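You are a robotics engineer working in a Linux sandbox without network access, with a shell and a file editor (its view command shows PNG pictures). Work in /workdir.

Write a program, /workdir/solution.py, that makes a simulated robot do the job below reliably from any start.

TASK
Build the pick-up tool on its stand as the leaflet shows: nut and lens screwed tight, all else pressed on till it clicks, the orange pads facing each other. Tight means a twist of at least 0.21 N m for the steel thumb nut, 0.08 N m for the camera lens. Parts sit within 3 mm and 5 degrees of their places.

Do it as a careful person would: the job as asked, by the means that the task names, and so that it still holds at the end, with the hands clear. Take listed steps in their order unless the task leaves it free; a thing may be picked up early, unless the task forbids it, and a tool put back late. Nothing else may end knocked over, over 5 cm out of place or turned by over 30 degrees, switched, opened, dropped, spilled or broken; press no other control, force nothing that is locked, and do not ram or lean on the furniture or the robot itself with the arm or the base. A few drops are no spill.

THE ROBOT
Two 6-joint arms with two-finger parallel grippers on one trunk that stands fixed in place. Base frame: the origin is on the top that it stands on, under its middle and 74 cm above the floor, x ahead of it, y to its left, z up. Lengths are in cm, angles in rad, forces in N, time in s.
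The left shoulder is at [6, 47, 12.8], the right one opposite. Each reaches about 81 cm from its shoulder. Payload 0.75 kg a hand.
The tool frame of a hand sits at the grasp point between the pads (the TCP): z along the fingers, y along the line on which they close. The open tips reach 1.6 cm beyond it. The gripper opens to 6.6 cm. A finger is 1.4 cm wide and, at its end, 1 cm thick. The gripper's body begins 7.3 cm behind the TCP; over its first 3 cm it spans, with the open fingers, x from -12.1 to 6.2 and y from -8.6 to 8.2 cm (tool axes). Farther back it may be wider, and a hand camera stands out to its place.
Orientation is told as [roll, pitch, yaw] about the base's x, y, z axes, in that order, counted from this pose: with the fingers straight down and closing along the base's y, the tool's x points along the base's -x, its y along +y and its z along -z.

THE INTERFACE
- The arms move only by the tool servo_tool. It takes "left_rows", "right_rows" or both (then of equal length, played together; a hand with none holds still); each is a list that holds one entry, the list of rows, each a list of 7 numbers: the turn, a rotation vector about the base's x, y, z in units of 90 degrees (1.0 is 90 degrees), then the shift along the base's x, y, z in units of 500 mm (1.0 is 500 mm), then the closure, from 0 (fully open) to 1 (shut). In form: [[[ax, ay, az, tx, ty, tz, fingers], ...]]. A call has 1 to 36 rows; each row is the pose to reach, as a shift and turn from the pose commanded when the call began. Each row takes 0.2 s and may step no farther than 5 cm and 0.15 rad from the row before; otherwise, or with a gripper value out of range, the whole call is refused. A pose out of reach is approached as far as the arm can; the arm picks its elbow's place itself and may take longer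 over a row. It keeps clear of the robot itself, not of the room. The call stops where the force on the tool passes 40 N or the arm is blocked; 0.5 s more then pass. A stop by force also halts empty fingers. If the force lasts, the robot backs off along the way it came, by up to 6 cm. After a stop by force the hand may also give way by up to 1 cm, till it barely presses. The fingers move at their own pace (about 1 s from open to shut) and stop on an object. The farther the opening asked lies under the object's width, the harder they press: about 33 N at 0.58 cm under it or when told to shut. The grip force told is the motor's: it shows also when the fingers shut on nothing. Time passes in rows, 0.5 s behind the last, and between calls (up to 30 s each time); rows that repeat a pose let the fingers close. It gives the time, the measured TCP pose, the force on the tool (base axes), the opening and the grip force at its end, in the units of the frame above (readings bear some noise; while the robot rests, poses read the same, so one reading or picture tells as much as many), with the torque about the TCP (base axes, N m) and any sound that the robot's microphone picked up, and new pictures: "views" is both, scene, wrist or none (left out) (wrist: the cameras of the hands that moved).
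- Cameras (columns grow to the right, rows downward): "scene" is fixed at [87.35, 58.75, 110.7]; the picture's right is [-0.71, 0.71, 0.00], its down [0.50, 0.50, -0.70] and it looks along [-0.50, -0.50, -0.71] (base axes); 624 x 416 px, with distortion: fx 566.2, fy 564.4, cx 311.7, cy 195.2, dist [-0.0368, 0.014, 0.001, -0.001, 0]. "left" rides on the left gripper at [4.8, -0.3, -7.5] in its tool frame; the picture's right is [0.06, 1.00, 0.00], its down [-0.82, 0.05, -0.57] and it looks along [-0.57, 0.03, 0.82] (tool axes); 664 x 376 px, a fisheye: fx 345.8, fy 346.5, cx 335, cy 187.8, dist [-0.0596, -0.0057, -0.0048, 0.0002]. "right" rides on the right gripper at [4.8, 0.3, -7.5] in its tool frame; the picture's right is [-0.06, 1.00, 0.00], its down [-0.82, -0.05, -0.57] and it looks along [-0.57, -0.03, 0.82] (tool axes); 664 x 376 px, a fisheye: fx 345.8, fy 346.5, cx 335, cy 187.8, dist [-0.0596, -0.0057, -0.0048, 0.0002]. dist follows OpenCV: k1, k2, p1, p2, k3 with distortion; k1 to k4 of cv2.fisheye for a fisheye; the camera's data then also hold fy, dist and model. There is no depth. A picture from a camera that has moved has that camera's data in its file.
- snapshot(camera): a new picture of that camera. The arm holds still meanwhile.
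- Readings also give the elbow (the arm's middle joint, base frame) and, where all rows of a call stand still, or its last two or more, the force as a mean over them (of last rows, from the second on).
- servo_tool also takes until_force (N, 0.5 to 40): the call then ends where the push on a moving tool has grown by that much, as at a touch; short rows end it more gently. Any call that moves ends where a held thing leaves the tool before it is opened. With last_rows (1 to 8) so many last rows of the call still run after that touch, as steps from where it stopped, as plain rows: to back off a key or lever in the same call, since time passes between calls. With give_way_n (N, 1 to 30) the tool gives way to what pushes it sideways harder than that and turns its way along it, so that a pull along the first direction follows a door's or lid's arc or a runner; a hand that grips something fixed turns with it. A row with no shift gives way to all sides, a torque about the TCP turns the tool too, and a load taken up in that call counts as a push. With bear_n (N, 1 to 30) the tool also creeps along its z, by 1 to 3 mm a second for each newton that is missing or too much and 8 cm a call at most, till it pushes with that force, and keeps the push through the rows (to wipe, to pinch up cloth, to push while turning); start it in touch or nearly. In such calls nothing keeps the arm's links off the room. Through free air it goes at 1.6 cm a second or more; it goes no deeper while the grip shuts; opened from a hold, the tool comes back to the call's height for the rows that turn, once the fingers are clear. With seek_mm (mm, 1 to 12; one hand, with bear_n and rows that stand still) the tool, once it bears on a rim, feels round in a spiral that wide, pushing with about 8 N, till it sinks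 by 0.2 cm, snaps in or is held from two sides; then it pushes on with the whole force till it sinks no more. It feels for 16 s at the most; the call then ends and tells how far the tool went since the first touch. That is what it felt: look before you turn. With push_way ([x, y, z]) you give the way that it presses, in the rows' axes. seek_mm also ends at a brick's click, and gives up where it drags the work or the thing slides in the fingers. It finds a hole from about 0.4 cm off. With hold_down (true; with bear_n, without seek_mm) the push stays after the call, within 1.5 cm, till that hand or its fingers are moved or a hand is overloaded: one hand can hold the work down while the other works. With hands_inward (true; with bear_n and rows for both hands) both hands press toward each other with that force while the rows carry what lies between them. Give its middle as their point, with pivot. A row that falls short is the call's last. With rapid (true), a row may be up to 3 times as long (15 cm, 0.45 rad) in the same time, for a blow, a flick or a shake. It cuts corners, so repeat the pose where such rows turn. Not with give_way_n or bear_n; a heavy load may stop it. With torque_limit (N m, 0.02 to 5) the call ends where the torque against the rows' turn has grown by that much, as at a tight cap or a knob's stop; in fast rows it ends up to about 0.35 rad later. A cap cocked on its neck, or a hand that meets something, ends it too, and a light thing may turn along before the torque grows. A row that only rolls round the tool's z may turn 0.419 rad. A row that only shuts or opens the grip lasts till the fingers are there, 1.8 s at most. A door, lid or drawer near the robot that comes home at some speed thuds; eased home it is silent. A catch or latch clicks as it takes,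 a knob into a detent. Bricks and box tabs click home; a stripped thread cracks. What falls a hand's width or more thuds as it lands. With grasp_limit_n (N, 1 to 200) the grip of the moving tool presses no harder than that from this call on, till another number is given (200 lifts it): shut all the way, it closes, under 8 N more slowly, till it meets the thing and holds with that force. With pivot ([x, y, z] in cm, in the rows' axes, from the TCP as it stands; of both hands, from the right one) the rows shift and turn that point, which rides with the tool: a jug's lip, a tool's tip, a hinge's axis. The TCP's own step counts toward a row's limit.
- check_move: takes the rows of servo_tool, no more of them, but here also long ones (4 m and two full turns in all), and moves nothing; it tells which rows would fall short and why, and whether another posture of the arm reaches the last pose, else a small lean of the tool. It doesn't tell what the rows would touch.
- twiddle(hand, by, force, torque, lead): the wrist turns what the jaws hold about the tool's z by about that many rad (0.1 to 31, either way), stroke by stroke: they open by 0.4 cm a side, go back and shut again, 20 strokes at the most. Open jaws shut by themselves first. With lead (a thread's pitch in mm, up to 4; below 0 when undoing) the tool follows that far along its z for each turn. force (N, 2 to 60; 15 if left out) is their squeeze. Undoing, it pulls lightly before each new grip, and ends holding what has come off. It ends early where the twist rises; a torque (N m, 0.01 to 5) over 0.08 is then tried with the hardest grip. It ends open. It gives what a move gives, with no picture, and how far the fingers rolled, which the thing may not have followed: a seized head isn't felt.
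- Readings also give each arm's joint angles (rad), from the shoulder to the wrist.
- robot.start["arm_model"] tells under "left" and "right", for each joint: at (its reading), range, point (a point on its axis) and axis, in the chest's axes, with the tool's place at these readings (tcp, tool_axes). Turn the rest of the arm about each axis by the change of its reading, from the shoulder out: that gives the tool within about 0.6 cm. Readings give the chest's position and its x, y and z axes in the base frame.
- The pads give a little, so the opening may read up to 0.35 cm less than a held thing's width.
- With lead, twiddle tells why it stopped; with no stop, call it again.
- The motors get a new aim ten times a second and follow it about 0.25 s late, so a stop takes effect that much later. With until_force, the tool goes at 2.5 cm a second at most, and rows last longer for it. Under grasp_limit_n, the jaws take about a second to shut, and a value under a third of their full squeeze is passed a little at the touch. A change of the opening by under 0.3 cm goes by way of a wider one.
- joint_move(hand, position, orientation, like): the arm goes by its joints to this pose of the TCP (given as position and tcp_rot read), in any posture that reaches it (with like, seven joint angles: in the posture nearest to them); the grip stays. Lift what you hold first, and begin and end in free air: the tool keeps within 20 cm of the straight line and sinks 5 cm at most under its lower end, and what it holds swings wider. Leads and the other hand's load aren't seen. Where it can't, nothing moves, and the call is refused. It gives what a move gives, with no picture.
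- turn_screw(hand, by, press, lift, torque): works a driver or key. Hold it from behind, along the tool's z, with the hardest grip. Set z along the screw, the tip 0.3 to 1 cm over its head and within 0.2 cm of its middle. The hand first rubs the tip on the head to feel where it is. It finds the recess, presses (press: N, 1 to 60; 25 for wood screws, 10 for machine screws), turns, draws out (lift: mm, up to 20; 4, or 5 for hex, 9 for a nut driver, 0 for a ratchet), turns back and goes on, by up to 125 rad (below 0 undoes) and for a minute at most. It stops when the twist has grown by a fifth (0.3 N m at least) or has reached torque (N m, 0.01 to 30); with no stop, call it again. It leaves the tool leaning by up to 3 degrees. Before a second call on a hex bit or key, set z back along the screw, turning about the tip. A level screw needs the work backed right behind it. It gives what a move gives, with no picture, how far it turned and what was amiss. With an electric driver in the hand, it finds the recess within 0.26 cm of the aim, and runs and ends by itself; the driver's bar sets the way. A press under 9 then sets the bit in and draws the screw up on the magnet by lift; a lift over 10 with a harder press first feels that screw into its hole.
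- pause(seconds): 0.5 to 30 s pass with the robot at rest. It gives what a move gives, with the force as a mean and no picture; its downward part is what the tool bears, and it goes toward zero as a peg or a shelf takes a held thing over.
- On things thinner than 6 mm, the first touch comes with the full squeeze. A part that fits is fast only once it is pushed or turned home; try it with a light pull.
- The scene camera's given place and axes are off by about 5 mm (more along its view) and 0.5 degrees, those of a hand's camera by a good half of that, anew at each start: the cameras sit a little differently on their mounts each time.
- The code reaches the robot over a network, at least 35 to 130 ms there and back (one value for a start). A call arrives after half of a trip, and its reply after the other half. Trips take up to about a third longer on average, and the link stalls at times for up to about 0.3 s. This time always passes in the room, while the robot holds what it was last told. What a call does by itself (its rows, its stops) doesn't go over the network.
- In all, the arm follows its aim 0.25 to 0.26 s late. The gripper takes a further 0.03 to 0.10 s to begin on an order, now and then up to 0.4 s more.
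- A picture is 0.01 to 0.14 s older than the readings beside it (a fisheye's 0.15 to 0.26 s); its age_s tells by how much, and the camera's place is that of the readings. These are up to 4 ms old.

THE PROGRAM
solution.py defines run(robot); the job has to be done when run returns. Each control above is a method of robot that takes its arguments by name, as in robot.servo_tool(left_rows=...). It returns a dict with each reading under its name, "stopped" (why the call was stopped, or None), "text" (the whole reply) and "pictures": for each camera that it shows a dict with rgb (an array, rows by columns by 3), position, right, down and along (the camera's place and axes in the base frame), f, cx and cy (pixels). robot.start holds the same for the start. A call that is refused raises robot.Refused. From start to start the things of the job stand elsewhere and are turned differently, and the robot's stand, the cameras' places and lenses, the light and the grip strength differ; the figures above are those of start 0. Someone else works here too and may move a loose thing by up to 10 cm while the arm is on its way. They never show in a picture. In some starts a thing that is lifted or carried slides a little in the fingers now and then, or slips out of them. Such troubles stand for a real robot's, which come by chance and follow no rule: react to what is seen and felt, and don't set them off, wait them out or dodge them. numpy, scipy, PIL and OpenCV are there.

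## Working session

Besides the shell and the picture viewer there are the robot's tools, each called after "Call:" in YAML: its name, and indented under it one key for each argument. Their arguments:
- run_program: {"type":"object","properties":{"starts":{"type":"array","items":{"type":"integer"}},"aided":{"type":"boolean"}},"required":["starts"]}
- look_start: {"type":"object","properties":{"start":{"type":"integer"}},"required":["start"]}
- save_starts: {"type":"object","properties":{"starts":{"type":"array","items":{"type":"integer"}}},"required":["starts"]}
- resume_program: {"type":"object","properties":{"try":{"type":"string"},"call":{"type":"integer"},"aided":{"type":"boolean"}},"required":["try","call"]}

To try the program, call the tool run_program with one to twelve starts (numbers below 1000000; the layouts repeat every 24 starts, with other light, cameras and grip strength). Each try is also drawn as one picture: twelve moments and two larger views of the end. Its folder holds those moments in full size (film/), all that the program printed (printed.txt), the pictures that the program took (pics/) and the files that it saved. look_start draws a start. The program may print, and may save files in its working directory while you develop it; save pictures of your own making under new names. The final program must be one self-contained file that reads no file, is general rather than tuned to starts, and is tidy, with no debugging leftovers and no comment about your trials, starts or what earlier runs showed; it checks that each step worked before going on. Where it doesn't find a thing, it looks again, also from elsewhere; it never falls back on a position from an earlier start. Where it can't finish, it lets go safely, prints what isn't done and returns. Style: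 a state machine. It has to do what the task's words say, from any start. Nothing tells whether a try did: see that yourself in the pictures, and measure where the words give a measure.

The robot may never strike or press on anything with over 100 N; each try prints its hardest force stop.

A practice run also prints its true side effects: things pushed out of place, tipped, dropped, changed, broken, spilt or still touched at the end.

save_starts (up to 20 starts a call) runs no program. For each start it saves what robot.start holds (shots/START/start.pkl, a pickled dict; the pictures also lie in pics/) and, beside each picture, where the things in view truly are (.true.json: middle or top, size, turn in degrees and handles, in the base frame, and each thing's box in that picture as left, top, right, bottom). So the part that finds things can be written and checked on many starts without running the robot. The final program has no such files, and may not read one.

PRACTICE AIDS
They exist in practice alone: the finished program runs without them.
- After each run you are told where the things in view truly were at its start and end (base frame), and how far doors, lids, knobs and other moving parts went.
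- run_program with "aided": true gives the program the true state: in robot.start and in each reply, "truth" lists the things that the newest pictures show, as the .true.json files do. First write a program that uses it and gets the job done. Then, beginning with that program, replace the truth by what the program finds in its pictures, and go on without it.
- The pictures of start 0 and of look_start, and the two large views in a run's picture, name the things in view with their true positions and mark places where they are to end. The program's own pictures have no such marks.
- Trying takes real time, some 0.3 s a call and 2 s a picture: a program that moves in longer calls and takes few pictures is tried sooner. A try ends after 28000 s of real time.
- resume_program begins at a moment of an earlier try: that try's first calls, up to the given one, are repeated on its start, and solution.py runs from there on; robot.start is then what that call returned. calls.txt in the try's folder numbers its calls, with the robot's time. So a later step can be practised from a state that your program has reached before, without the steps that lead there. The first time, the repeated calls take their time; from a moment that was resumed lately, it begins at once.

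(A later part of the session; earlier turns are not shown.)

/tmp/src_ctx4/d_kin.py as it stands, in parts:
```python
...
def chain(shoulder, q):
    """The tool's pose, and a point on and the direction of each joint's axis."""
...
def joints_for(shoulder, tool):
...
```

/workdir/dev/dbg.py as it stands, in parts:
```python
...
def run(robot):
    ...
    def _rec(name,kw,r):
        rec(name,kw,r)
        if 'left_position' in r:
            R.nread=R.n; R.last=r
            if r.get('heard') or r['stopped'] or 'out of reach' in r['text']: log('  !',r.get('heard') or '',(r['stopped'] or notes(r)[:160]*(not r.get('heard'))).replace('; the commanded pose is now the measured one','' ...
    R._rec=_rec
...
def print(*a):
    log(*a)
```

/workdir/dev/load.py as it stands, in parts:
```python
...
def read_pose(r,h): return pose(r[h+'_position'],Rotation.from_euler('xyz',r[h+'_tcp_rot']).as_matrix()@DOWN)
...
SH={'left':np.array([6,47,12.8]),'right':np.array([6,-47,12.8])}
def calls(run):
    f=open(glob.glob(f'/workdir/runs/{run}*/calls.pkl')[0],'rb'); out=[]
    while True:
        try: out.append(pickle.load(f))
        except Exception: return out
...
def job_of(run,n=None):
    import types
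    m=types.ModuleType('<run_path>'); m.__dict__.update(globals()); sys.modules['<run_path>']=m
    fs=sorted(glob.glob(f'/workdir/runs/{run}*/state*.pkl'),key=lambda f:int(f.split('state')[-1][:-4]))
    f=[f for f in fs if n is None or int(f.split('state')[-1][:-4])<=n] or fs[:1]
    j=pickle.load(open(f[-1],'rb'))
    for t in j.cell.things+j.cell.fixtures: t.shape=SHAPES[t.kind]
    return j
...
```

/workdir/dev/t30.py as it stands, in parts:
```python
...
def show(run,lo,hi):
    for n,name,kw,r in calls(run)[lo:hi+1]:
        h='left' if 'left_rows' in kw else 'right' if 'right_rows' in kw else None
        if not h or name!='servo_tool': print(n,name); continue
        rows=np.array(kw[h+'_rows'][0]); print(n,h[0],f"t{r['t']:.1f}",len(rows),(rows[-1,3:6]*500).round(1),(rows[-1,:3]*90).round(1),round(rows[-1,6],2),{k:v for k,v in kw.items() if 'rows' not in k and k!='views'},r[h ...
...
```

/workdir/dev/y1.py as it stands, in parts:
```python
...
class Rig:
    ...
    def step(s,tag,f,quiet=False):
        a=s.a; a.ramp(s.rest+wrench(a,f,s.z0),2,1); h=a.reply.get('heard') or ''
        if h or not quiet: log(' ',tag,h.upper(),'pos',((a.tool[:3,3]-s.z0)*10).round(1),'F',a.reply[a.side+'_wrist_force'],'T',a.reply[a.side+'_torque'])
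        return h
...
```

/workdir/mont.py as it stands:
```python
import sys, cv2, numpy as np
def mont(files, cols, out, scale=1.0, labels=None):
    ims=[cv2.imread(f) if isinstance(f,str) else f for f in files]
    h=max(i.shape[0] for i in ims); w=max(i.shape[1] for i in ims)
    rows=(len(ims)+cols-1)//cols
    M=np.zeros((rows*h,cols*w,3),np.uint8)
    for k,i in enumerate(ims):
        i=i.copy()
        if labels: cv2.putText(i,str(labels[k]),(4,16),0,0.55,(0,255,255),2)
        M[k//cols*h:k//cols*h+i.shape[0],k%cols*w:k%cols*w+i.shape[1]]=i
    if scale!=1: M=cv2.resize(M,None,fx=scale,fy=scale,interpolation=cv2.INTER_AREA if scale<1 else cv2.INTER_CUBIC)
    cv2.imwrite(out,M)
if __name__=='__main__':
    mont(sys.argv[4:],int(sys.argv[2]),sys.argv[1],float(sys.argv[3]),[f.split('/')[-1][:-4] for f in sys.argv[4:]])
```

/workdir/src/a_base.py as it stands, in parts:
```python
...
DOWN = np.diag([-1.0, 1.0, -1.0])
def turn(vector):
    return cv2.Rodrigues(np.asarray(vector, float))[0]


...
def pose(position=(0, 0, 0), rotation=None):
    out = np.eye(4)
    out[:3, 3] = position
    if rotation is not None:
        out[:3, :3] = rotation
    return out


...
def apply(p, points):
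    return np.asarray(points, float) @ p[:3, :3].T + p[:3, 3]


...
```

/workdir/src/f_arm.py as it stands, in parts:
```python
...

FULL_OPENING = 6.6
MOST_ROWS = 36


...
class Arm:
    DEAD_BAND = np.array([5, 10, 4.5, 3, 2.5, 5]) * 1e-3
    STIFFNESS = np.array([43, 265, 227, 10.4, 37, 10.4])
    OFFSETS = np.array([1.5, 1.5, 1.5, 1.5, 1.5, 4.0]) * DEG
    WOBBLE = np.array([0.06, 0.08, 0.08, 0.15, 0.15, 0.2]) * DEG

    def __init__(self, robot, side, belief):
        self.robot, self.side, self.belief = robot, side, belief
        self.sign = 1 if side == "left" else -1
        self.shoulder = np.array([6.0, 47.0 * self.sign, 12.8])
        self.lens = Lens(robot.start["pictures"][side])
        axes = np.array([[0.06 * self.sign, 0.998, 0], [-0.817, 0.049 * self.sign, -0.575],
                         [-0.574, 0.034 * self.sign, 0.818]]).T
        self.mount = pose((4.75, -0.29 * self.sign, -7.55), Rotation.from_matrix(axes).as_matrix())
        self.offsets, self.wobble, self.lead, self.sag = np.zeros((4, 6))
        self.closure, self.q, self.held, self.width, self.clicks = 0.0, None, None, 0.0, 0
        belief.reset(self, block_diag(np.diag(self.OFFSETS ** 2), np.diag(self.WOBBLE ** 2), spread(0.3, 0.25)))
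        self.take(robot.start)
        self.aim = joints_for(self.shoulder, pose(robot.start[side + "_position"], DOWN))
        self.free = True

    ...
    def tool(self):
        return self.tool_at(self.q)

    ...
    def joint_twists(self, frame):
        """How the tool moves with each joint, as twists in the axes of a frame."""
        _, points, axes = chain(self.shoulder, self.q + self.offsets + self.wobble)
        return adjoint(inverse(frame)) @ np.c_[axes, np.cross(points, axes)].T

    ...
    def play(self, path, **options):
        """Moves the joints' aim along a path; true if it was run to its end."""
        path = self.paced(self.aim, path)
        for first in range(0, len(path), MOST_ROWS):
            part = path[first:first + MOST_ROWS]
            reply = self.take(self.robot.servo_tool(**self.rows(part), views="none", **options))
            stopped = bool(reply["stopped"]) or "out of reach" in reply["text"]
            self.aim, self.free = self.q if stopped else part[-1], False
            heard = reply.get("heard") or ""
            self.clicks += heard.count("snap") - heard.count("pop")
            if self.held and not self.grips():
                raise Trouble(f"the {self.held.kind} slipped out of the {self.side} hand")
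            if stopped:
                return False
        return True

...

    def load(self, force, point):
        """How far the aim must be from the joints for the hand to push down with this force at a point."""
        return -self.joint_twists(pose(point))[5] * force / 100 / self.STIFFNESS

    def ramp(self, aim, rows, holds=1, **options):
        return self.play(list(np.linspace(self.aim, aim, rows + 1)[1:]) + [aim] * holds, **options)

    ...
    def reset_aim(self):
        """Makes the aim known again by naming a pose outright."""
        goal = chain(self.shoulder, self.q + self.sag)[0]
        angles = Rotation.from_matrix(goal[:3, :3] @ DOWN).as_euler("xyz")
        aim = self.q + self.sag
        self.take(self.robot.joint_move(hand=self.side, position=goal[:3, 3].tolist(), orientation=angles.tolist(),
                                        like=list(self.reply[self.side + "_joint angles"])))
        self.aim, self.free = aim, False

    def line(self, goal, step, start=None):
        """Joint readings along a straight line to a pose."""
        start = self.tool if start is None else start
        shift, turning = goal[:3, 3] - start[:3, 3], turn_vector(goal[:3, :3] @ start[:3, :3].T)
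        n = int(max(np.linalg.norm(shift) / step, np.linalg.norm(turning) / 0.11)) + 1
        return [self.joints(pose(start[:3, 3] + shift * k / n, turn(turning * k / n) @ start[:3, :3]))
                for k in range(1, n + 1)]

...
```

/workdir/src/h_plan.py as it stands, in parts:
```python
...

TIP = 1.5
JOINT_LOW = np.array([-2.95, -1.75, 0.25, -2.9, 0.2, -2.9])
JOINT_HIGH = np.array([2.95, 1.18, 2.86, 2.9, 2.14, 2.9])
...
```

```bash
cd /workdir && cat > dev/t32.py <<'EOF'
exec(open('/workdir/dev/load.py').read())
for run in ('038_start7','039_start0','039_start1','039_start5','039_start10','039_start12'):
    C=calls(run); out=[]
    for n,name,kw,r in C:
        if kw.get('grasp_limit_n')==200:
            h='left' if 'left_rows' in kw else 'right'
            nx=[c[3] for c in C[n+1:] if 'left_position' in c[3]][0]; pv=[c[3] for c in C[:n] if 'left_position' in c[3]][-1]
            out.append(f"{h[0]}{r[h+'_gripper_width']:.1f}:{r[h+'_grasp_force']:.0f}>{nx[h+'_grasp_force']:.0f} dz{10*(r[h+'_position'][2]-pv[h+'_position'][2]):.1f}"+('P' if 'pop' in (r.get('heard') or '') else ''))
    print(run,' '.join(out))
EOF
python3 dev/t32.py; for s in 0 12 5 ; do echo == $s; sed -n '1,/FINISH/p' runs/039_start$s/log.txt | grep -v " see \|stroke\|sightings" | sed 's/ lag.*//' | cut -c1-110 | grep -A100 "state.*camera" | head -$((s==5?8:36)); done
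```

```text
038_start7 l3.7:23>12 dz-0.5
039_start0 r3.6:33>33 dz-1.2 r2.6:33>33 dz-0.2 r2.7:33>33 dz-0.3 l2.5:33>33 dz-0.1 r3.9:33>33 dz0.0 r3.9:33>33 dz-0.3P r3.9:33>33 dz-1.1P l2.5:33>33 dz-1.5 l2.5:33>33 dz-1.5 l1.4:33>33 dz-2.1 l1.3:33>33 dz0.0 l1.3:33>34 dz-0.2 l1.3:33>33 dz0.0
039_start1 l3.7:24>24 dz-0.2 r2.7:24>24 dz-0.2 r2.7:24>24 dz-0.1 r2.5:24>24 dz-0.5 l3.9:24>24 dz-0.5 l3.9:24>24 dz-1.2P l3.9:24>24 dz-1.0 r2.6:24>24 dz-0.5 r2.6:24>24 dz-1.1 r1.3:24>24 dz-0.5 r1.4:24>24 dz0.0 r1.4:24>24 dz0.0 r1.4:24>24 dz0.1
039_start5 l3.6:34>33 dz-0.2 r2.6:33>33 dz0.1 r2.6:34>33 dz-0.8 r2.5:33>33 dz-0.5
039_start10 l3.6:34>34 dz-0.7 l2.7:33>33 dz-0.3 l2.7:33>33 dz0.0 r2.6:33>33 dz1.4 l3.9:33>33 dz-0.4 l3.9:33>33 dz-0.1P l3.9:33>32 dz-1.0
039_start12 l3.7:24>24 dz-0.2 r2.7:24>24 dz-0.2 r2.7:24>24 dz-0.1 r2.5:24>24 dz-0.5 l3.9:24>24 dz-0.5 l3.9:24>24 dz-1.2P l3.9:24>24 dz-1.0 r2.6:24>24 dz-0.5 r2.6:24>24 dz-1.1 r1.3:24>24 dz-0.5 r1.4:24>24 dz0.0 r1.4:24>24 dz0.0 r1.4:24>24 dz0.1
== 0
[168 334s] == state163 real 490s camera [10. -6.] r c5.6 w4.02 -27/12>180/12 (4s)
[171 338s]  merit camera 1.24
[183 363s]  lower 0.95  [-2.1 -1.5 12.2  0.3  0.4  0.1]
[184 366s]  lower -0.05  [-1.  -0.4  5.   0.2  0.7 -0.3]
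[185 367s]  lower 0.80  [ 1.4  2.8  5.8 -0.5 -0.4 -0.1]
[186 369s]  lower -0.05 [ 0.3 -0. ] [ 0.  -0.4  5.   0.2  0.1  0. ]
[187 371s]  lower 0.80 [ 0.3 -0. ] [ 0.9  0.1  6.6  0.  -0.2  0.3]
[188 373s]  lower -0.05 [0.3 0.3] [ 0.  -3.1  5.1  0.2  0.8 -0.3]
[189 374s]  lower 0.81 [0.3 0.3] [ 0.5 -0.4  6.8  0.  -0.  -0.4]
[190 376s]  lower -0.05 [0.3 0.3] [-1.1 -2.7  5.3  0.2  0.7 -0.1]
[191 378s]  lower 0.83 [0.3 0.3] [-0.   1.1  7.4 -0.1 -0.3 -0.2]
[192 380s]  lower -0.05 [0.3 0.3] [-0.9 -2.1  5.1  0.2  0.6  0.1]
[193 382s]  lower 0.81 [0.3 0.3] [-0.2  0.4  6.6  0.  -0.1 -0. ]
[194 384s]  lower -0.05 [0.3 0.3] [-1.  -2.8  5.5  0.4  0.7  0.3]
[195 385s]  lower 0.85 [0.3 0.3] [ 0.9  0.7  6.8  0.  -0.2  0.1]
[196 387s]  lower -0.05 [0.3 0.3] [ 0.1 -2.5  6.3  0.1  0.7  0.1]
[196 387s] Trouble: the camera does not go in
[204 398s]  lower 0.95  [-0.9  1.   9.5  0.2  0.1 -0.1]
[205 401s]  lower -0.05  [-0.2  0.7  4.1 -0.1  0.1 -0.4]
[206 402s]  lower 0.71  [ 0.2  1.   4.1 -0.2 -0.4 -0.3]
[207 404s]  lower -0.05 [ 0.  -0.3] [ 0.   0.6  2.6 -0.2 -0.4  0.1]
[208 405s]   ! snap 
[209 406s]  press True [-0.2  0.8 -0.6 -0.1 -0.3  0.3]
[212 409s] CHECK camera CHOOSE [ 0.1  0.4 -0.6  0.  -0.3  0. ] true [22.3, -5.6] z5.1 yaw180.0 tilt0
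[212 409s] == state211 real 578s FINISH (0s)
== 12
[223 412s] == state218 real 565s camera [26. 38.] l c2.8 w4.02 -109/-0>-1/0 (4s)
[226 418s]  merit camera 1.25
[237 438s]  lower 0.95  [-0.1  0.2  9.7  0.2  0.1  0.1]
[238 441s]  lower -0.05  [-1.8  0.2  4.7  0.7  0.2  0.1]
[239 442s]  lower 0.77  [ 1.4  0.6  6.7 -0.4 -0.1  0.1]
[240 444s]  lower -0.05  [-1.3  0.6  4.3  0.4 -0.1 -0. ]
[241 446s]  lower 0.73  [ 0.8 -0.5  6.8 -0.2  0.  -0.1]
[242 448s]  lower -0.05 [0.3 0. ] [-2.9 -1.1  4.6  0.8  0.2 -0. ]
[243 450s]  lower 0.76 [0.3 0. ] [ 0.7  0.1  5.4 -0.  -0.1  0.1]
[244 451s]  lower -0.05 [0.3 0. ] [-3.  -0.5  4.6  0.9  0.1  0.3]
[245 453s]  lower 0.76 [0.3 0. ] [ 0.9 -0.7  6.7 -0.   0.2  0.1]
[246 455s]  lower -0.05 [0.3 0. ] [-2.8  0.5  5.6  0.7 -0.   0.1]
[247 457s]  lower 0.86 [0.3 0. ] [-0.6  1.5  8.5 -0.  -0.3 -0.1]
[248 459s]  lower -0.05 [0.3 0. ] [-2.8  0.2  4.6  0.6  0.1 -0.2]
[249 461s]  lower 0.76 [0.3 0. ] [-1.5 -1.4  8.9  0.2  0.1  0.1]
[250 464s]  lower -0.05 [0.3 0. ] [-2.  -0.7  4.6  1.   0.1  0.3]
[250 464s] Trouble: the camera does not go in
[258 475s]  lower 0.95  [ 0.8 -1.8  8.6 -0.3  0.1  0.2]
[259 477s]  lower -0.05  [-0.6 -0.1  4.2 -0.1 -0.3  0.5]
[260 479s]  lower 0.72  [ 1.5  0.2  4.6 -0.5 -0.1 -0. ]
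[261 481s]  lower -0.05 [0.3 0. ] [-2.3 -0.4  4.9  0.6  0.2 -0. ]
[262 482s]  lower 0.79 [0.3 0. ] [ 1.4  0.5  8.9 -0.  -0.  -0. ]
[263 485s]  lower -0.05 [0.3 0. ] [-3.6  0.4  4.6  1.  -0.2  0.1]
[264 486s]  lower 0.76 [0.3 0. ] [-1.1 -0.7  8.7  0.1  0.1  0. ]
[265 489s]  lower -0.05 [0.3 0. ] [-2.8 -0.4  4.7  0.7  0.1  0.1]
[266 491s]  lower 0.77 [0.3 0. ] [ 0.2  0.7  4.9 -0.1 -0.2  0.1]
[267 492s]  lower -0.05 [0.3 0. ] [-2.8 -0.2  4.6  0.6  0.1 -0. ]
[268 494s]  lower 0.76 [0.3 0. ] [ 0.9  0.5  6.1 -0.3 -0.1 -0. ]
[269 496s]  lower -0.05 [0.3 0. ] [-3.2 -0.5  4.6  0.8  0.1 -0.1]
[270 498s]  lower 0.75 [0.3 0. ] [ 1.   0.3  5.1 -0.3 -0.1 -0.1]
[271 500s]  lower -0.05 [0.3 0. ] [-3.6 -0.3  4.8  0.9  0.1 -0. ]
[271 500s] Trouble: the camera does not go in
[279 511s]  lower 0.95  [-0.7 -0.9  8.2 -0.3  0.2 -0.2]
[280 513s]  lower -0.05  [-0.6  0.3  4.2  0.1 -0.2  0.1]
[281 515s]  lower 0.72  [ 1.   0.2  4.7 -0.5 -0.2  0.1]
[282 516s]  lower -0.05 [0.3 0. ] [-0.4 -0.4  3.1  0.1  0.   0.2]
== 5
[252 418s] == state247 real 575s camera [15. 34.] l c3.9 w4.02 -40/12>-1/12 (4s)
[255 422s]  merit camera 0.15
[255 422s] Trouble: the camera is not where it was
[255 422s] END real 580
```

```bash
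cd /workdir && sed -i "s#runs/{run}\*/calls.pkl')\[0\]#runs/{run}'+('' if 'start' in run else '*')+'/calls.pkl')[0]#; s#runs/{run}\*/state\*.pkl')#runs/{run}'+('' if 'start' in run else '*')+'/state*.pkl')#" dev/load.py && cat > dev/t33.py <<'EOF'
exec(open('/workdir/dev/load.py').read())
D=[]
for run in ('039_start0','039_start1','039_start10','039_start12'):
    C=calls(run); cmd={h:pose(C[0][3][h+'_position'],DOWN) for h in SH}; d=[]
    for n,name,kw,r in C[1:]:
        if name=='joint_move': cmd[kw['hand']]=pose(kw['position'],Rotation.from_euler('xyz',kw['orientation']).as_matrix()@DOWN)
        if name!='servo_tool': continue
        h='left' if 'left_rows' in kw else 'right'; row=np.array(kw[h+'_rows'][0][-1])
        cmd[h]=pose(cmd[h][:3,3]+row[3:6]*50,turn(row[:3]*np.pi/2)@cmd[h][:3,:3])
        T=read_pose(r,h)
        if r['stopped'] or 'out of reach' in r['text']: cmd[h]=T; continue
        q=joints_for(SH[h],T); a=joints_for(SH[h],cmd[h]); _,P,A=chain(SH[h],q)
        tau=A@np.array(r[h+'_torque'])+np.cross(A,(T[:3,3]-P)/100)@np.array(r[h+'_wrist_force'])
        if np.abs(a-q).max()<.15: d.append(np.r_[a-q,-tau,q])
    d=np.array(d); D.append(d)
    print(run,len(d),[ (np.polyfit(d[:,k],d[:,6+k],1).round(2).tolist(), round(np.std(d[:,6+k]-np.polyval(np.polyfit(d[:,k],d[:,6+k],1),d[:,k])),2)) for k in range(6)])
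d=np.vstack(D)
im=np.full((500,1200,3),255,np.uint8)
for k in range(6):
    x=d[:,k]/np.abs(d[:,k]).max(); y=d[:,6+k]/np.abs(d[:,6+k]).max(); ox,oy=200+400*(k%3),125+250*(k//3)
    cv2.line(im,(ox-190,oy),(ox+190,oy),(200,200,200)); cv2.line(im,(ox,oy-120),(ox,oy+120),(200,200,200))
    for u,v in zip(x,y): cv2.circle(im,(int(ox+190*u),int(oy-120*v)),1,(0,0,0),-1)
    cv2.putText(im,f'J{k+1} x{np.abs(d[:,k]).max()*1e3:.0f}mrad y{np.abs(d[:,6+k]).max():.2f}',(ox-190,oy-105),0,.5,(0,0,200))
cv2.imwrite('v/k.png',im)
EOF
python3 dev/t33.py; grep stroke runs/039_start12/log.txt | tail -6 | cut -c1-90
```

```text
039_start0 398 [([68.09, 0.04], np.float64(0.37)), ([128.27, 1.27], np.float64(1.88)), ([129.01, 0.14], np.float64(2.07)), ([36.46, -0.1], np.float64(0.33)), ([9.35, 0.18], np.float64(1.17)), ([4.02, 0.02], np.float64(0.11))]
039_start1 368 [([71.6, 0.0], np.float64(0.38)), ([107.88, 1.68], np.float64(1.9)), ([116.69, 0.31], np.float64(2.29)), ([42.31, 0.05], np.float64(0.22)), ([12.91, 0.32], np.float64(1.48)), ([6.5, 0.01], np.float64(0.11))]
039_start10 333 [([48.57, 0.07], np.float64(0.4)), ([119.51, 0.46], np.float64(1.22)), ([190.46, -1.02], np.float64(1.49)), ([17.0, -0.14], np.float64(0.33)), ([18.26, 0.37], np.float64(1.01)), ([5.15, 0.02], np.float64(0.11))]
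039_start12 474 [([64.22, 0.05], np.float64(0.34)), ([79.48, 1.07], np.float64(2.04)), ([167.48, -0.45], np.float64(1.9)), ([38.2, -0.03], np.float64(0.24)), ([21.16, 0.31], np.float64(1.15)), ([2.44, 0.01], np.float64(0.1))]
[162 319s]  stroke 3.46/3.47 False sq18 tw0.08 [-0.3  1.6 20.1]
[168 328s]  stroke 3.44/3.47 False sq18 tw0.08 [-0.8  0.5 20.9]
[174 338s]  stroke 3.45/3.47 False sq18 tw0.08 [-1.   0.7 21.5]
[180 348s]  stroke 3.44/3.47 False sq18 tw0.08 [-0.8  0.9 22.3]
[187 357s]  stroke 0.47/3.47 True sq18 tw0.08 [ 0.1  2.8 21.5]
[194 368s]  stroke 0.43/1.00 True sq200 tw0.26 [-0.3  0.4 23.8]
```

View /workdir/v/k.png

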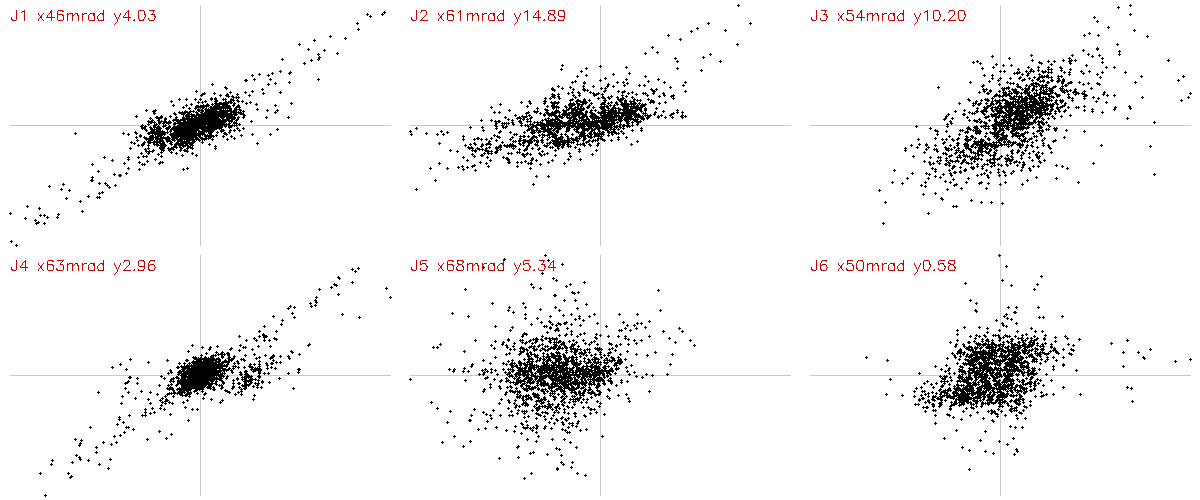

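```bash
cd /workdir
python3 - <<'EOF'
p='src/f_arm.py'; s=open(p).read()
s=s.replace("STIFFNESS = np.array([43, 265, 227, 10.4, 37, 10.4])","STIFFNESS = np.array([85, 265, 227, 48, 42, 10.4])")
s=s.replace("self.closure, self.q, self.held, self.width, self.clicks = 0.0, None, None, 0.0, 0","self.closure, self.q, self.held, self.width = 0.0, None, None, 0.0\n        self.snaps = self.pops = 0")
s=s.replace("""            self.clicks += heard.count("snap") - heard.count("pop")
""","""            self.snaps, self.pops = self.snaps + heard.count("snap"), self.pops + heard.count("pop")
""")
old=s[s.index('    def load(self'):s.index('    def ramp(self')]
new='''    def load(self, force):
        """How far the aim must be from the joints for the hand to push with a force."""
        return force @ self.joint_twists(pose(self.tool[:3, 3]))[3:] / 100 / self.STIFFNESS

    def nudge(self, shift, yaw=0.0):
        """The joints' change for a short shift of the fingertips by the shoulder's lift and the wrist alone.

        Unlike a straight move, it keeps its line even where a joint sticks or the hand is held up.
        """
        joints, change = [1, 3, 4, 5], np.zeros(6)
        twists = self.joint_twists(pose(apply(self.tool, Z * TIP)))
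        change[joints] = np.linalg.solve(twists[2:, joints], np.r_[yaw, shift])
        return change

'''
s=s.replace(old,new)
s=s.replace("FULL_OPENING = 6.6\n","FULL_OPENING = 6.6\nTIP = 1.5\n")
open(p,'w').write(s)
p='src/h_plan.py'; s=open(p).read(); s=s.replace("TIP = 1.5\n","",1); open(p,'w').write(s)
EOF
grep -n "clicks\|\.load(" src/*.py dev/dbg.py
```

```text
src/i_cell.py:240:        entry, clicks = HANDLING[arm.held.kind].entry, arm.clicks
src/i_cell.py:245:        while heights and arm.clicks <= clicks:
src/i_cell.py:251:            elif arm.clicks <= clicks:
src/i_cell.py:260:        """Pushes the held part down ever harder till it clicks; true if it did."""
src/i_cell.py:261:        rest, clicks = arm.aim, arm.clicks
src/i_cell.py:263:            if not arm.ramp(rest + arm.load(force, seat.at()[:3, 3]), 3) or arm.clicks > clicks:
src/i_cell.py:266:        return arm.clicks > clicks
src/i_cell.py:303:        arm.ramp(rest + arm.load(4, part.at[:3, 3]), 1, 0)
src/j_job.py:94:        clicks = arm.clicks
src/j_job.py:100:        if arm.clicks <= clicks and not cell.press(arm, seat) and part.kind != "plate":
```

```bash
cd /workdir && cat src/ORDER && wc -l src/*.py && cat build.py && cat src/a_base.py
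```

```text
a_base.py
b_shape.py
b_models.py
c_view.py
d_kin.py
e_belief.py
f_arm.py
g_measure.py
h_plan.py
g_find.py
i_world.py
i_cell.py
j_job.py
   81 src/a_base.py
   69 src/b_models.py
  113 src/b_shape.py
  189 src/c_view.py
   33 src/d_kin.py
   74 src/e_belief.py
  200 src/f_arm.py
  212 src/g_find.py
   99 src/g_measure.py
  166 src/h_plan.py
  333 src/i_cell.py
  134 src/i_world.py
  135 src/j_job.py
 1838 total
#!/usr/bin/env python3
"""build.py [dev files...]: concatenates src (+ dev files) into solution.py"""
import sys
parts=[open('/workdir/src/'+l.strip()).read().strip('\n') for l in open('/workdir/src/ORDER') if l.strip()]
parts+=[open(f).read().strip('\n') for f in sys.argv[1:]]
s='\n\n\n'.join(parts)+'\n'
compile(s,'solution.py','exec')
open('/workdir/solution.py','w').write(s); print(s.count('\n'),'lines')
from collections import namedtuple
from enum import Enum
from functools import cache

import cv2
import numpy as np
from numpy.lib.stride_tricks import sliding_window_view
from scipy.linalg import block_diag
from scipy.ndimage import distance_transform_edt
from scipy.spatial.transform import Rotation

# ----------------------------------------------------------------------------------------
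# Poses (4x4 matrices, cm) and twists (turn, shift)
# ----------------------------------------------------------------------------------------

DEG = np.pi / 180
X, Y, Z = np.eye(3)
DOWN = np.diag([-1.0, 1.0, -1.0])


def turn(vector):
    return cv2.Rodrigues(np.asarray(vector, float))[0]


def turn_vector(matrix):
    return Rotation.from_matrix(matrix).as_rotvec()


def pose(position=(0, 0, 0), rotation=None):
    out = np.eye(4)
    out[:3, 3] = position
    if rotation is not None:
        out[:3, :3] = rotation
    return out


def flat(x, y, z=0.0, yaw=0.0):
    return pose((x, y, z), turn(Z * yaw))


def inverse(p):
    return pose(-p[:3, :3].T @ p[:3, 3], p[:3, :3].T)


def apply(p, points):
    return np.asarray(points, float) @ p[:3, :3].T + p[:3, 3]


def moved(p, twist):
    """The pose after a twist given in its own axes."""
    return p @ pose(twist[3:], turn(twist[:3]))


def twist_between(a, b):
    d = inverse(a) @ b
    return np.r_[turn_vector(d[:3, :3]), d[:3, 3]]


def adjoint(p):
    """Carries a twist from the axes of p into the axes that p is given in."""
    out = np.zeros((6, 6))
    out[:3, :3] = out[3:, 3:] = p[:3, :3]
    out[3:, :3] = np.cross(p[:3, 3], p[:3, :3].T).T
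    return out


def yaw_of(p):
    return np.arctan2(p[1, 0], p[0, 0])


def wrap(angle, period=2 * np.pi):
    return (angle + period / 2) % period - period / 2


def unit(v):
    return v / (np.linalg.norm(v, axis=-1, keepdims=True) + 1e-12)


def spread(turns_deg, shifts):
    """Covariance of a twist from its standard deviations."""
    return np.diag(np.r_[np.ones(3) * turns_deg * DEG, np.ones(3) * shifts] ** 2)
```

```bash
cd /workdir && cat src/f_arm.py
```

```text
# ----------------------------------------------------------------------------------------
# An arm: readings, its camera, and motion in spite of soft joints
# ----------------------------------------------------------------------------------------

FULL_OPENING = 6.6
TIP = 1.5
MOST_ROWS = 36


class Trouble(Exception):
    """A step did not go as it should."""


class Arm:
    DEAD_BAND = np.array([5, 10, 4.5, 3, 2.5, 5]) * 1e-3
    STIFFNESS = np.array([85, 265, 227, 48, 42, 10.4])
    OFFSETS = np.array([1.5, 1.5, 1.5, 1.5, 1.5, 4.0]) * DEG
    WOBBLE = np.array([0.06, 0.08, 0.08, 0.15, 0.15, 0.2]) * DEG

    def __init__(self, robot, side, belief):
        self.robot, self.side, self.belief = robot, side, belief
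        self.sign = 1 if side == "left" else -1
        self.shoulder = np.array([6.0, 47.0 * self.sign, 12.8])
        self.lens = Lens(robot.start["pictures"][side])
        axes = np.array([[0.06 * self.sign, 0.998, 0], [-0.817, 0.049 * self.sign, -0.575],
                         [-0.574, 0.034 * self.sign, 0.818]]).T
        self.mount = pose((4.75, -0.29 * self.sign, -7.55), Rotation.from_matrix(axes).as_matrix())
        self.offsets, self.wobble, self.lead, self.sag = np.zeros((4, 6))
        self.closure, self.q, self.held, self.width = 0.0, None, None, 0.0
        self.snaps = self.pops = 0
        belief.reset(self, block_diag(np.diag(self.OFFSETS ** 2), np.diag(self.WOBBLE ** 2), spread(0.3, 0.25)))
        self.take(robot.start)
        self.aim = joints_for(self.shoulder, pose(robot.start[side + "_position"], DOWN))
        self.free = True

    def correct(self, change):
        self.offsets = self.offsets + change[:6]
        self.wobble = self.wobble + change[6:12]
        self.mount = moved(self.mount, change[12:])

    def take(self, reply):
        """Notes the readings; the farther the joints have moved, the less is known of their wobble."""
        side = self.side
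        rotation = Rotation.from_euler("xyz", reply[side + "_tcp_rot"]).as_matrix() @ DOWN
        q = joints_for(self.shoulder, pose(reply[side + "_position"], rotation))
        if self.q is not None:
            way = np.abs(q - self.q)
            kept = np.exp(-way / 0.15 - way.max() / 0.6)
            self.wobble = self.wobble * kept
            noise = np.r_[np.ones(6) * way.max() * (0.015 * DEG) ** 2, (1 - kept ** 2) * self.WOBBLE ** 2, np.zeros(6)]
            self.belief.evolve(self, np.r_[np.ones(6), kept, np.ones(6)], np.diag(noise))
        self.q, self.reply = q, reply
        self.opening = reply[side + "_gripper_width"]
        return reply

    @property
    def tool(self):
        return self.tool_at(self.q)

    def tool_at(self, q):
        return chain(self.shoulder, q + self.offsets + self.wobble)[0]

    def joints(self, tool):
        """The readings at which the tool truly has this pose."""
        return joints_for(self.shoulder, tool) - self.offsets - self.wobble

    def joint_twists(self, frame):
        """How the tool moves with each joint, as twists in the axes of a frame."""
        _, points, axes = chain(self.shoulder, self.q + self.offsets + self.wobble)
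        return adjoint(inverse(frame)) @ np.c_[axes, np.cross(points, axes)].T

    def sight(self, thing):
        """The thing's pose as the camera should see it, and how that depends on what the belief holds."""
        if thing.holder is self:
            seen_at, by_joints = inverse(self.mount) @ thing.at, np.zeros((6, 6))
        else:
            seen_at, by_joints = inverse(self.tool @ self.mount) @ thing.at, self.joint_twists(thing.at)
        return seen_at, {thing: np.eye(6), self: -np.hstack([by_joints, by_joints, adjoint(inverse(seen_at))])}

    def look(self):
        picture = self.robot.snapshot(camera=self.side)["pictures"][self.side]
        return View(picture, self.lens, self.mount, self.opening)

    def rows(self, path):
        start = chain(self.shoulder, self.aim)[0]
        rows, before = [], np.zeros(3)
        for q in path:
            tool = chain(self.shoulder, q)[0]
            vector = turn_vector(tool[:3, :3] @ start[:3, :3].T)
            before = min(vector, vector - 2 * np.pi * unit(vector), key=lambda v: np.linalg.norm(v - before))
            rows.append(np.r_[before / (np.pi / 2), (tool[:3, 3] - start[:3, 3]) / 50, self.closure].tolist())
        return {self.side + "_rows": [rows]}

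    def paced(self, start, stops, share=1.0):
        """The stops, with as many rows between them as keep each step within a share of what a row may take."""
        path = []
        for end in stops:
            tools = [chain(self.shoulder, q)[0] for q in np.linspace(start, end, 2 + int(np.abs(end - start).max() / 0.2))]
            steps = np.array([twist_between(a, b) for a, b in zip(tools, tools[1:])])
            turning = 0.4 if np.abs(end - start)[:5].max() < 1e-9 else 0.14
            longest = max(np.linalg.norm(steps[:, :3], axis=1).max() / turning, np.linalg.norm(steps[:, 3:], axis=1).max() / 4.6)
            path += list(np.linspace(start, end, 2 + int(len(steps) * longest / share))[1:])
            start = end
        return path

    def play(self, path, **options):
        """Moves the joints' aim along a path; true if it was run to its end."""
        path = self.paced(self.aim, path)
        for first in range(0, len(path), MOST_ROWS):
            part = path[first:first + MOST_ROWS]
            reply = self.take(self.robot.servo_tool(**self.rows(part), views="none", **options))
            stopped = bool(reply["stopped"]) or "out of reach" in reply["text"]
            self.aim, self.free = self.q if stopped else part[-1], False
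            heard = reply.get("heard") or ""
            self.snaps, self.pops = self.snaps + heard.count("snap"), self.pops + heard.count("pop")
            if self.held and not self.grips():
                raise Trouble(f"the {self.held.kind} slipped out of the {self.side} hand")
            if stopped:
                return False
        return True

    def grips(self):
        return self.opening > 0.55 * self.width

    def aims(self, path):
        """The aims that take the joints along a path: ahead of them by their sag and their dead band."""
        if self.free:
            self.sag = self.aim - self.q - self.lead
        aims = []
        for before, q in zip([self.q] + path, path):
            self.lead = np.clip(self.lead + 3 * (q - before), -self.DEAD_BAND, self.DEAD_BAND)
            aims.append(q + self.lead + self.sag)
        return aims

    def follow(self, path, holds=1, **options):
        """Moves the joints along a path in free air; true if they got to its end."""
        aims = self.aims(path)
        self.free = self.play(aims + aims[-1:] * holds, **options)
        return self.free

    def load(self, force):
        """How far the aim must be from the joints for the hand to push with a force."""
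        return force @ self.joint_twists(pose(self.tool[:3, 3]))[3:] / 100 / self.STIFFNESS

    def nudge(self, shift, yaw=0.0):
        """The joints' change for a short shift of the fingertips by the shoulder's lift and the wrist alone.

        Unlike a straight move, it keeps its line even where a joint sticks or the hand is held up.
        """
        joints, change = [1, 3, 4, 5], np.zeros(6)
        twists = self.joint_twists(pose(apply(self.tool, Z * TIP)))
        change[joints] = np.linalg.solve(twists[2:, joints], np.r_[yaw, shift])
        return change

    def ramp(self, aim, rows, holds=1, **options):
        return self.play(list(np.linspace(self.aim, aim, rows + 1)[1:]) + [aim] * holds, **options)

    def roll(self, angle, rows=1, holds=0, **options):
        return self.ramp(self.aim + np.r_[np.zeros(5), angle], rows, holds, **options)

    def reset_aim(self):
        """Makes the aim known again by naming a pose outright."""
        goal = chain(self.shoulder, self.q + self.sag)[0]
        angles = Rotation.from_matrix(goal[:3, :3] @ DOWN).as_euler("xyz")
        aim = self.q + self.sag
        self.take(self.robot.joint_move(hand=self.side, position=goal[:3, 3].tolist(), orientation=angles.tolist(),
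                                        like=list(self.reply[self.side + "_joint angles"])))
        self.aim, self.free = aim, False

    def line(self, goal, step, start=None):
        """Joint readings along a straight line to a pose."""
        start = self.tool if start is None else start
        shift, turning = goal[:3, 3] - start[:3, 3], turn_vector(goal[:3, :3] @ start[:3, :3].T)
        n = int(max(np.linalg.norm(shift) / step, np.linalg.norm(turning) / 0.11)) + 1
        return [self.joints(pose(start[:3, 3] + shift * k / n, turn(turning * k / n) @ start[:3, :3]))
                for k in range(1, n + 1)]

    def glide(self, goal, step=3.0, **options):
        return self.follow(self.line(goal, step), **options)

    def can_follow(self, path):
        few = [path[k] + self.sag for k in np.unique(np.linspace(0, len(path) - 1, 30).astype(int))]
        try:
            return "every row is in reach" in self.robot.check_move(**self.rows(few))["text"]
        except self.robot.Refused:
            return False

    def hold(self, rows, **options):
        free = self.free
        done = self.play([self.aim] * rows, **options)
        self.free = free and done
        return done

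    def grip(self, opening, **options):
        self.set_jaws(opening)
        return self.hold(1, **options)

    def set_jaws(self, opening):
        """Sets the opening that the next rows ask for."""
        self.closure = float(np.clip(1 - opening / FULL_OPENING, 0, 1))
```

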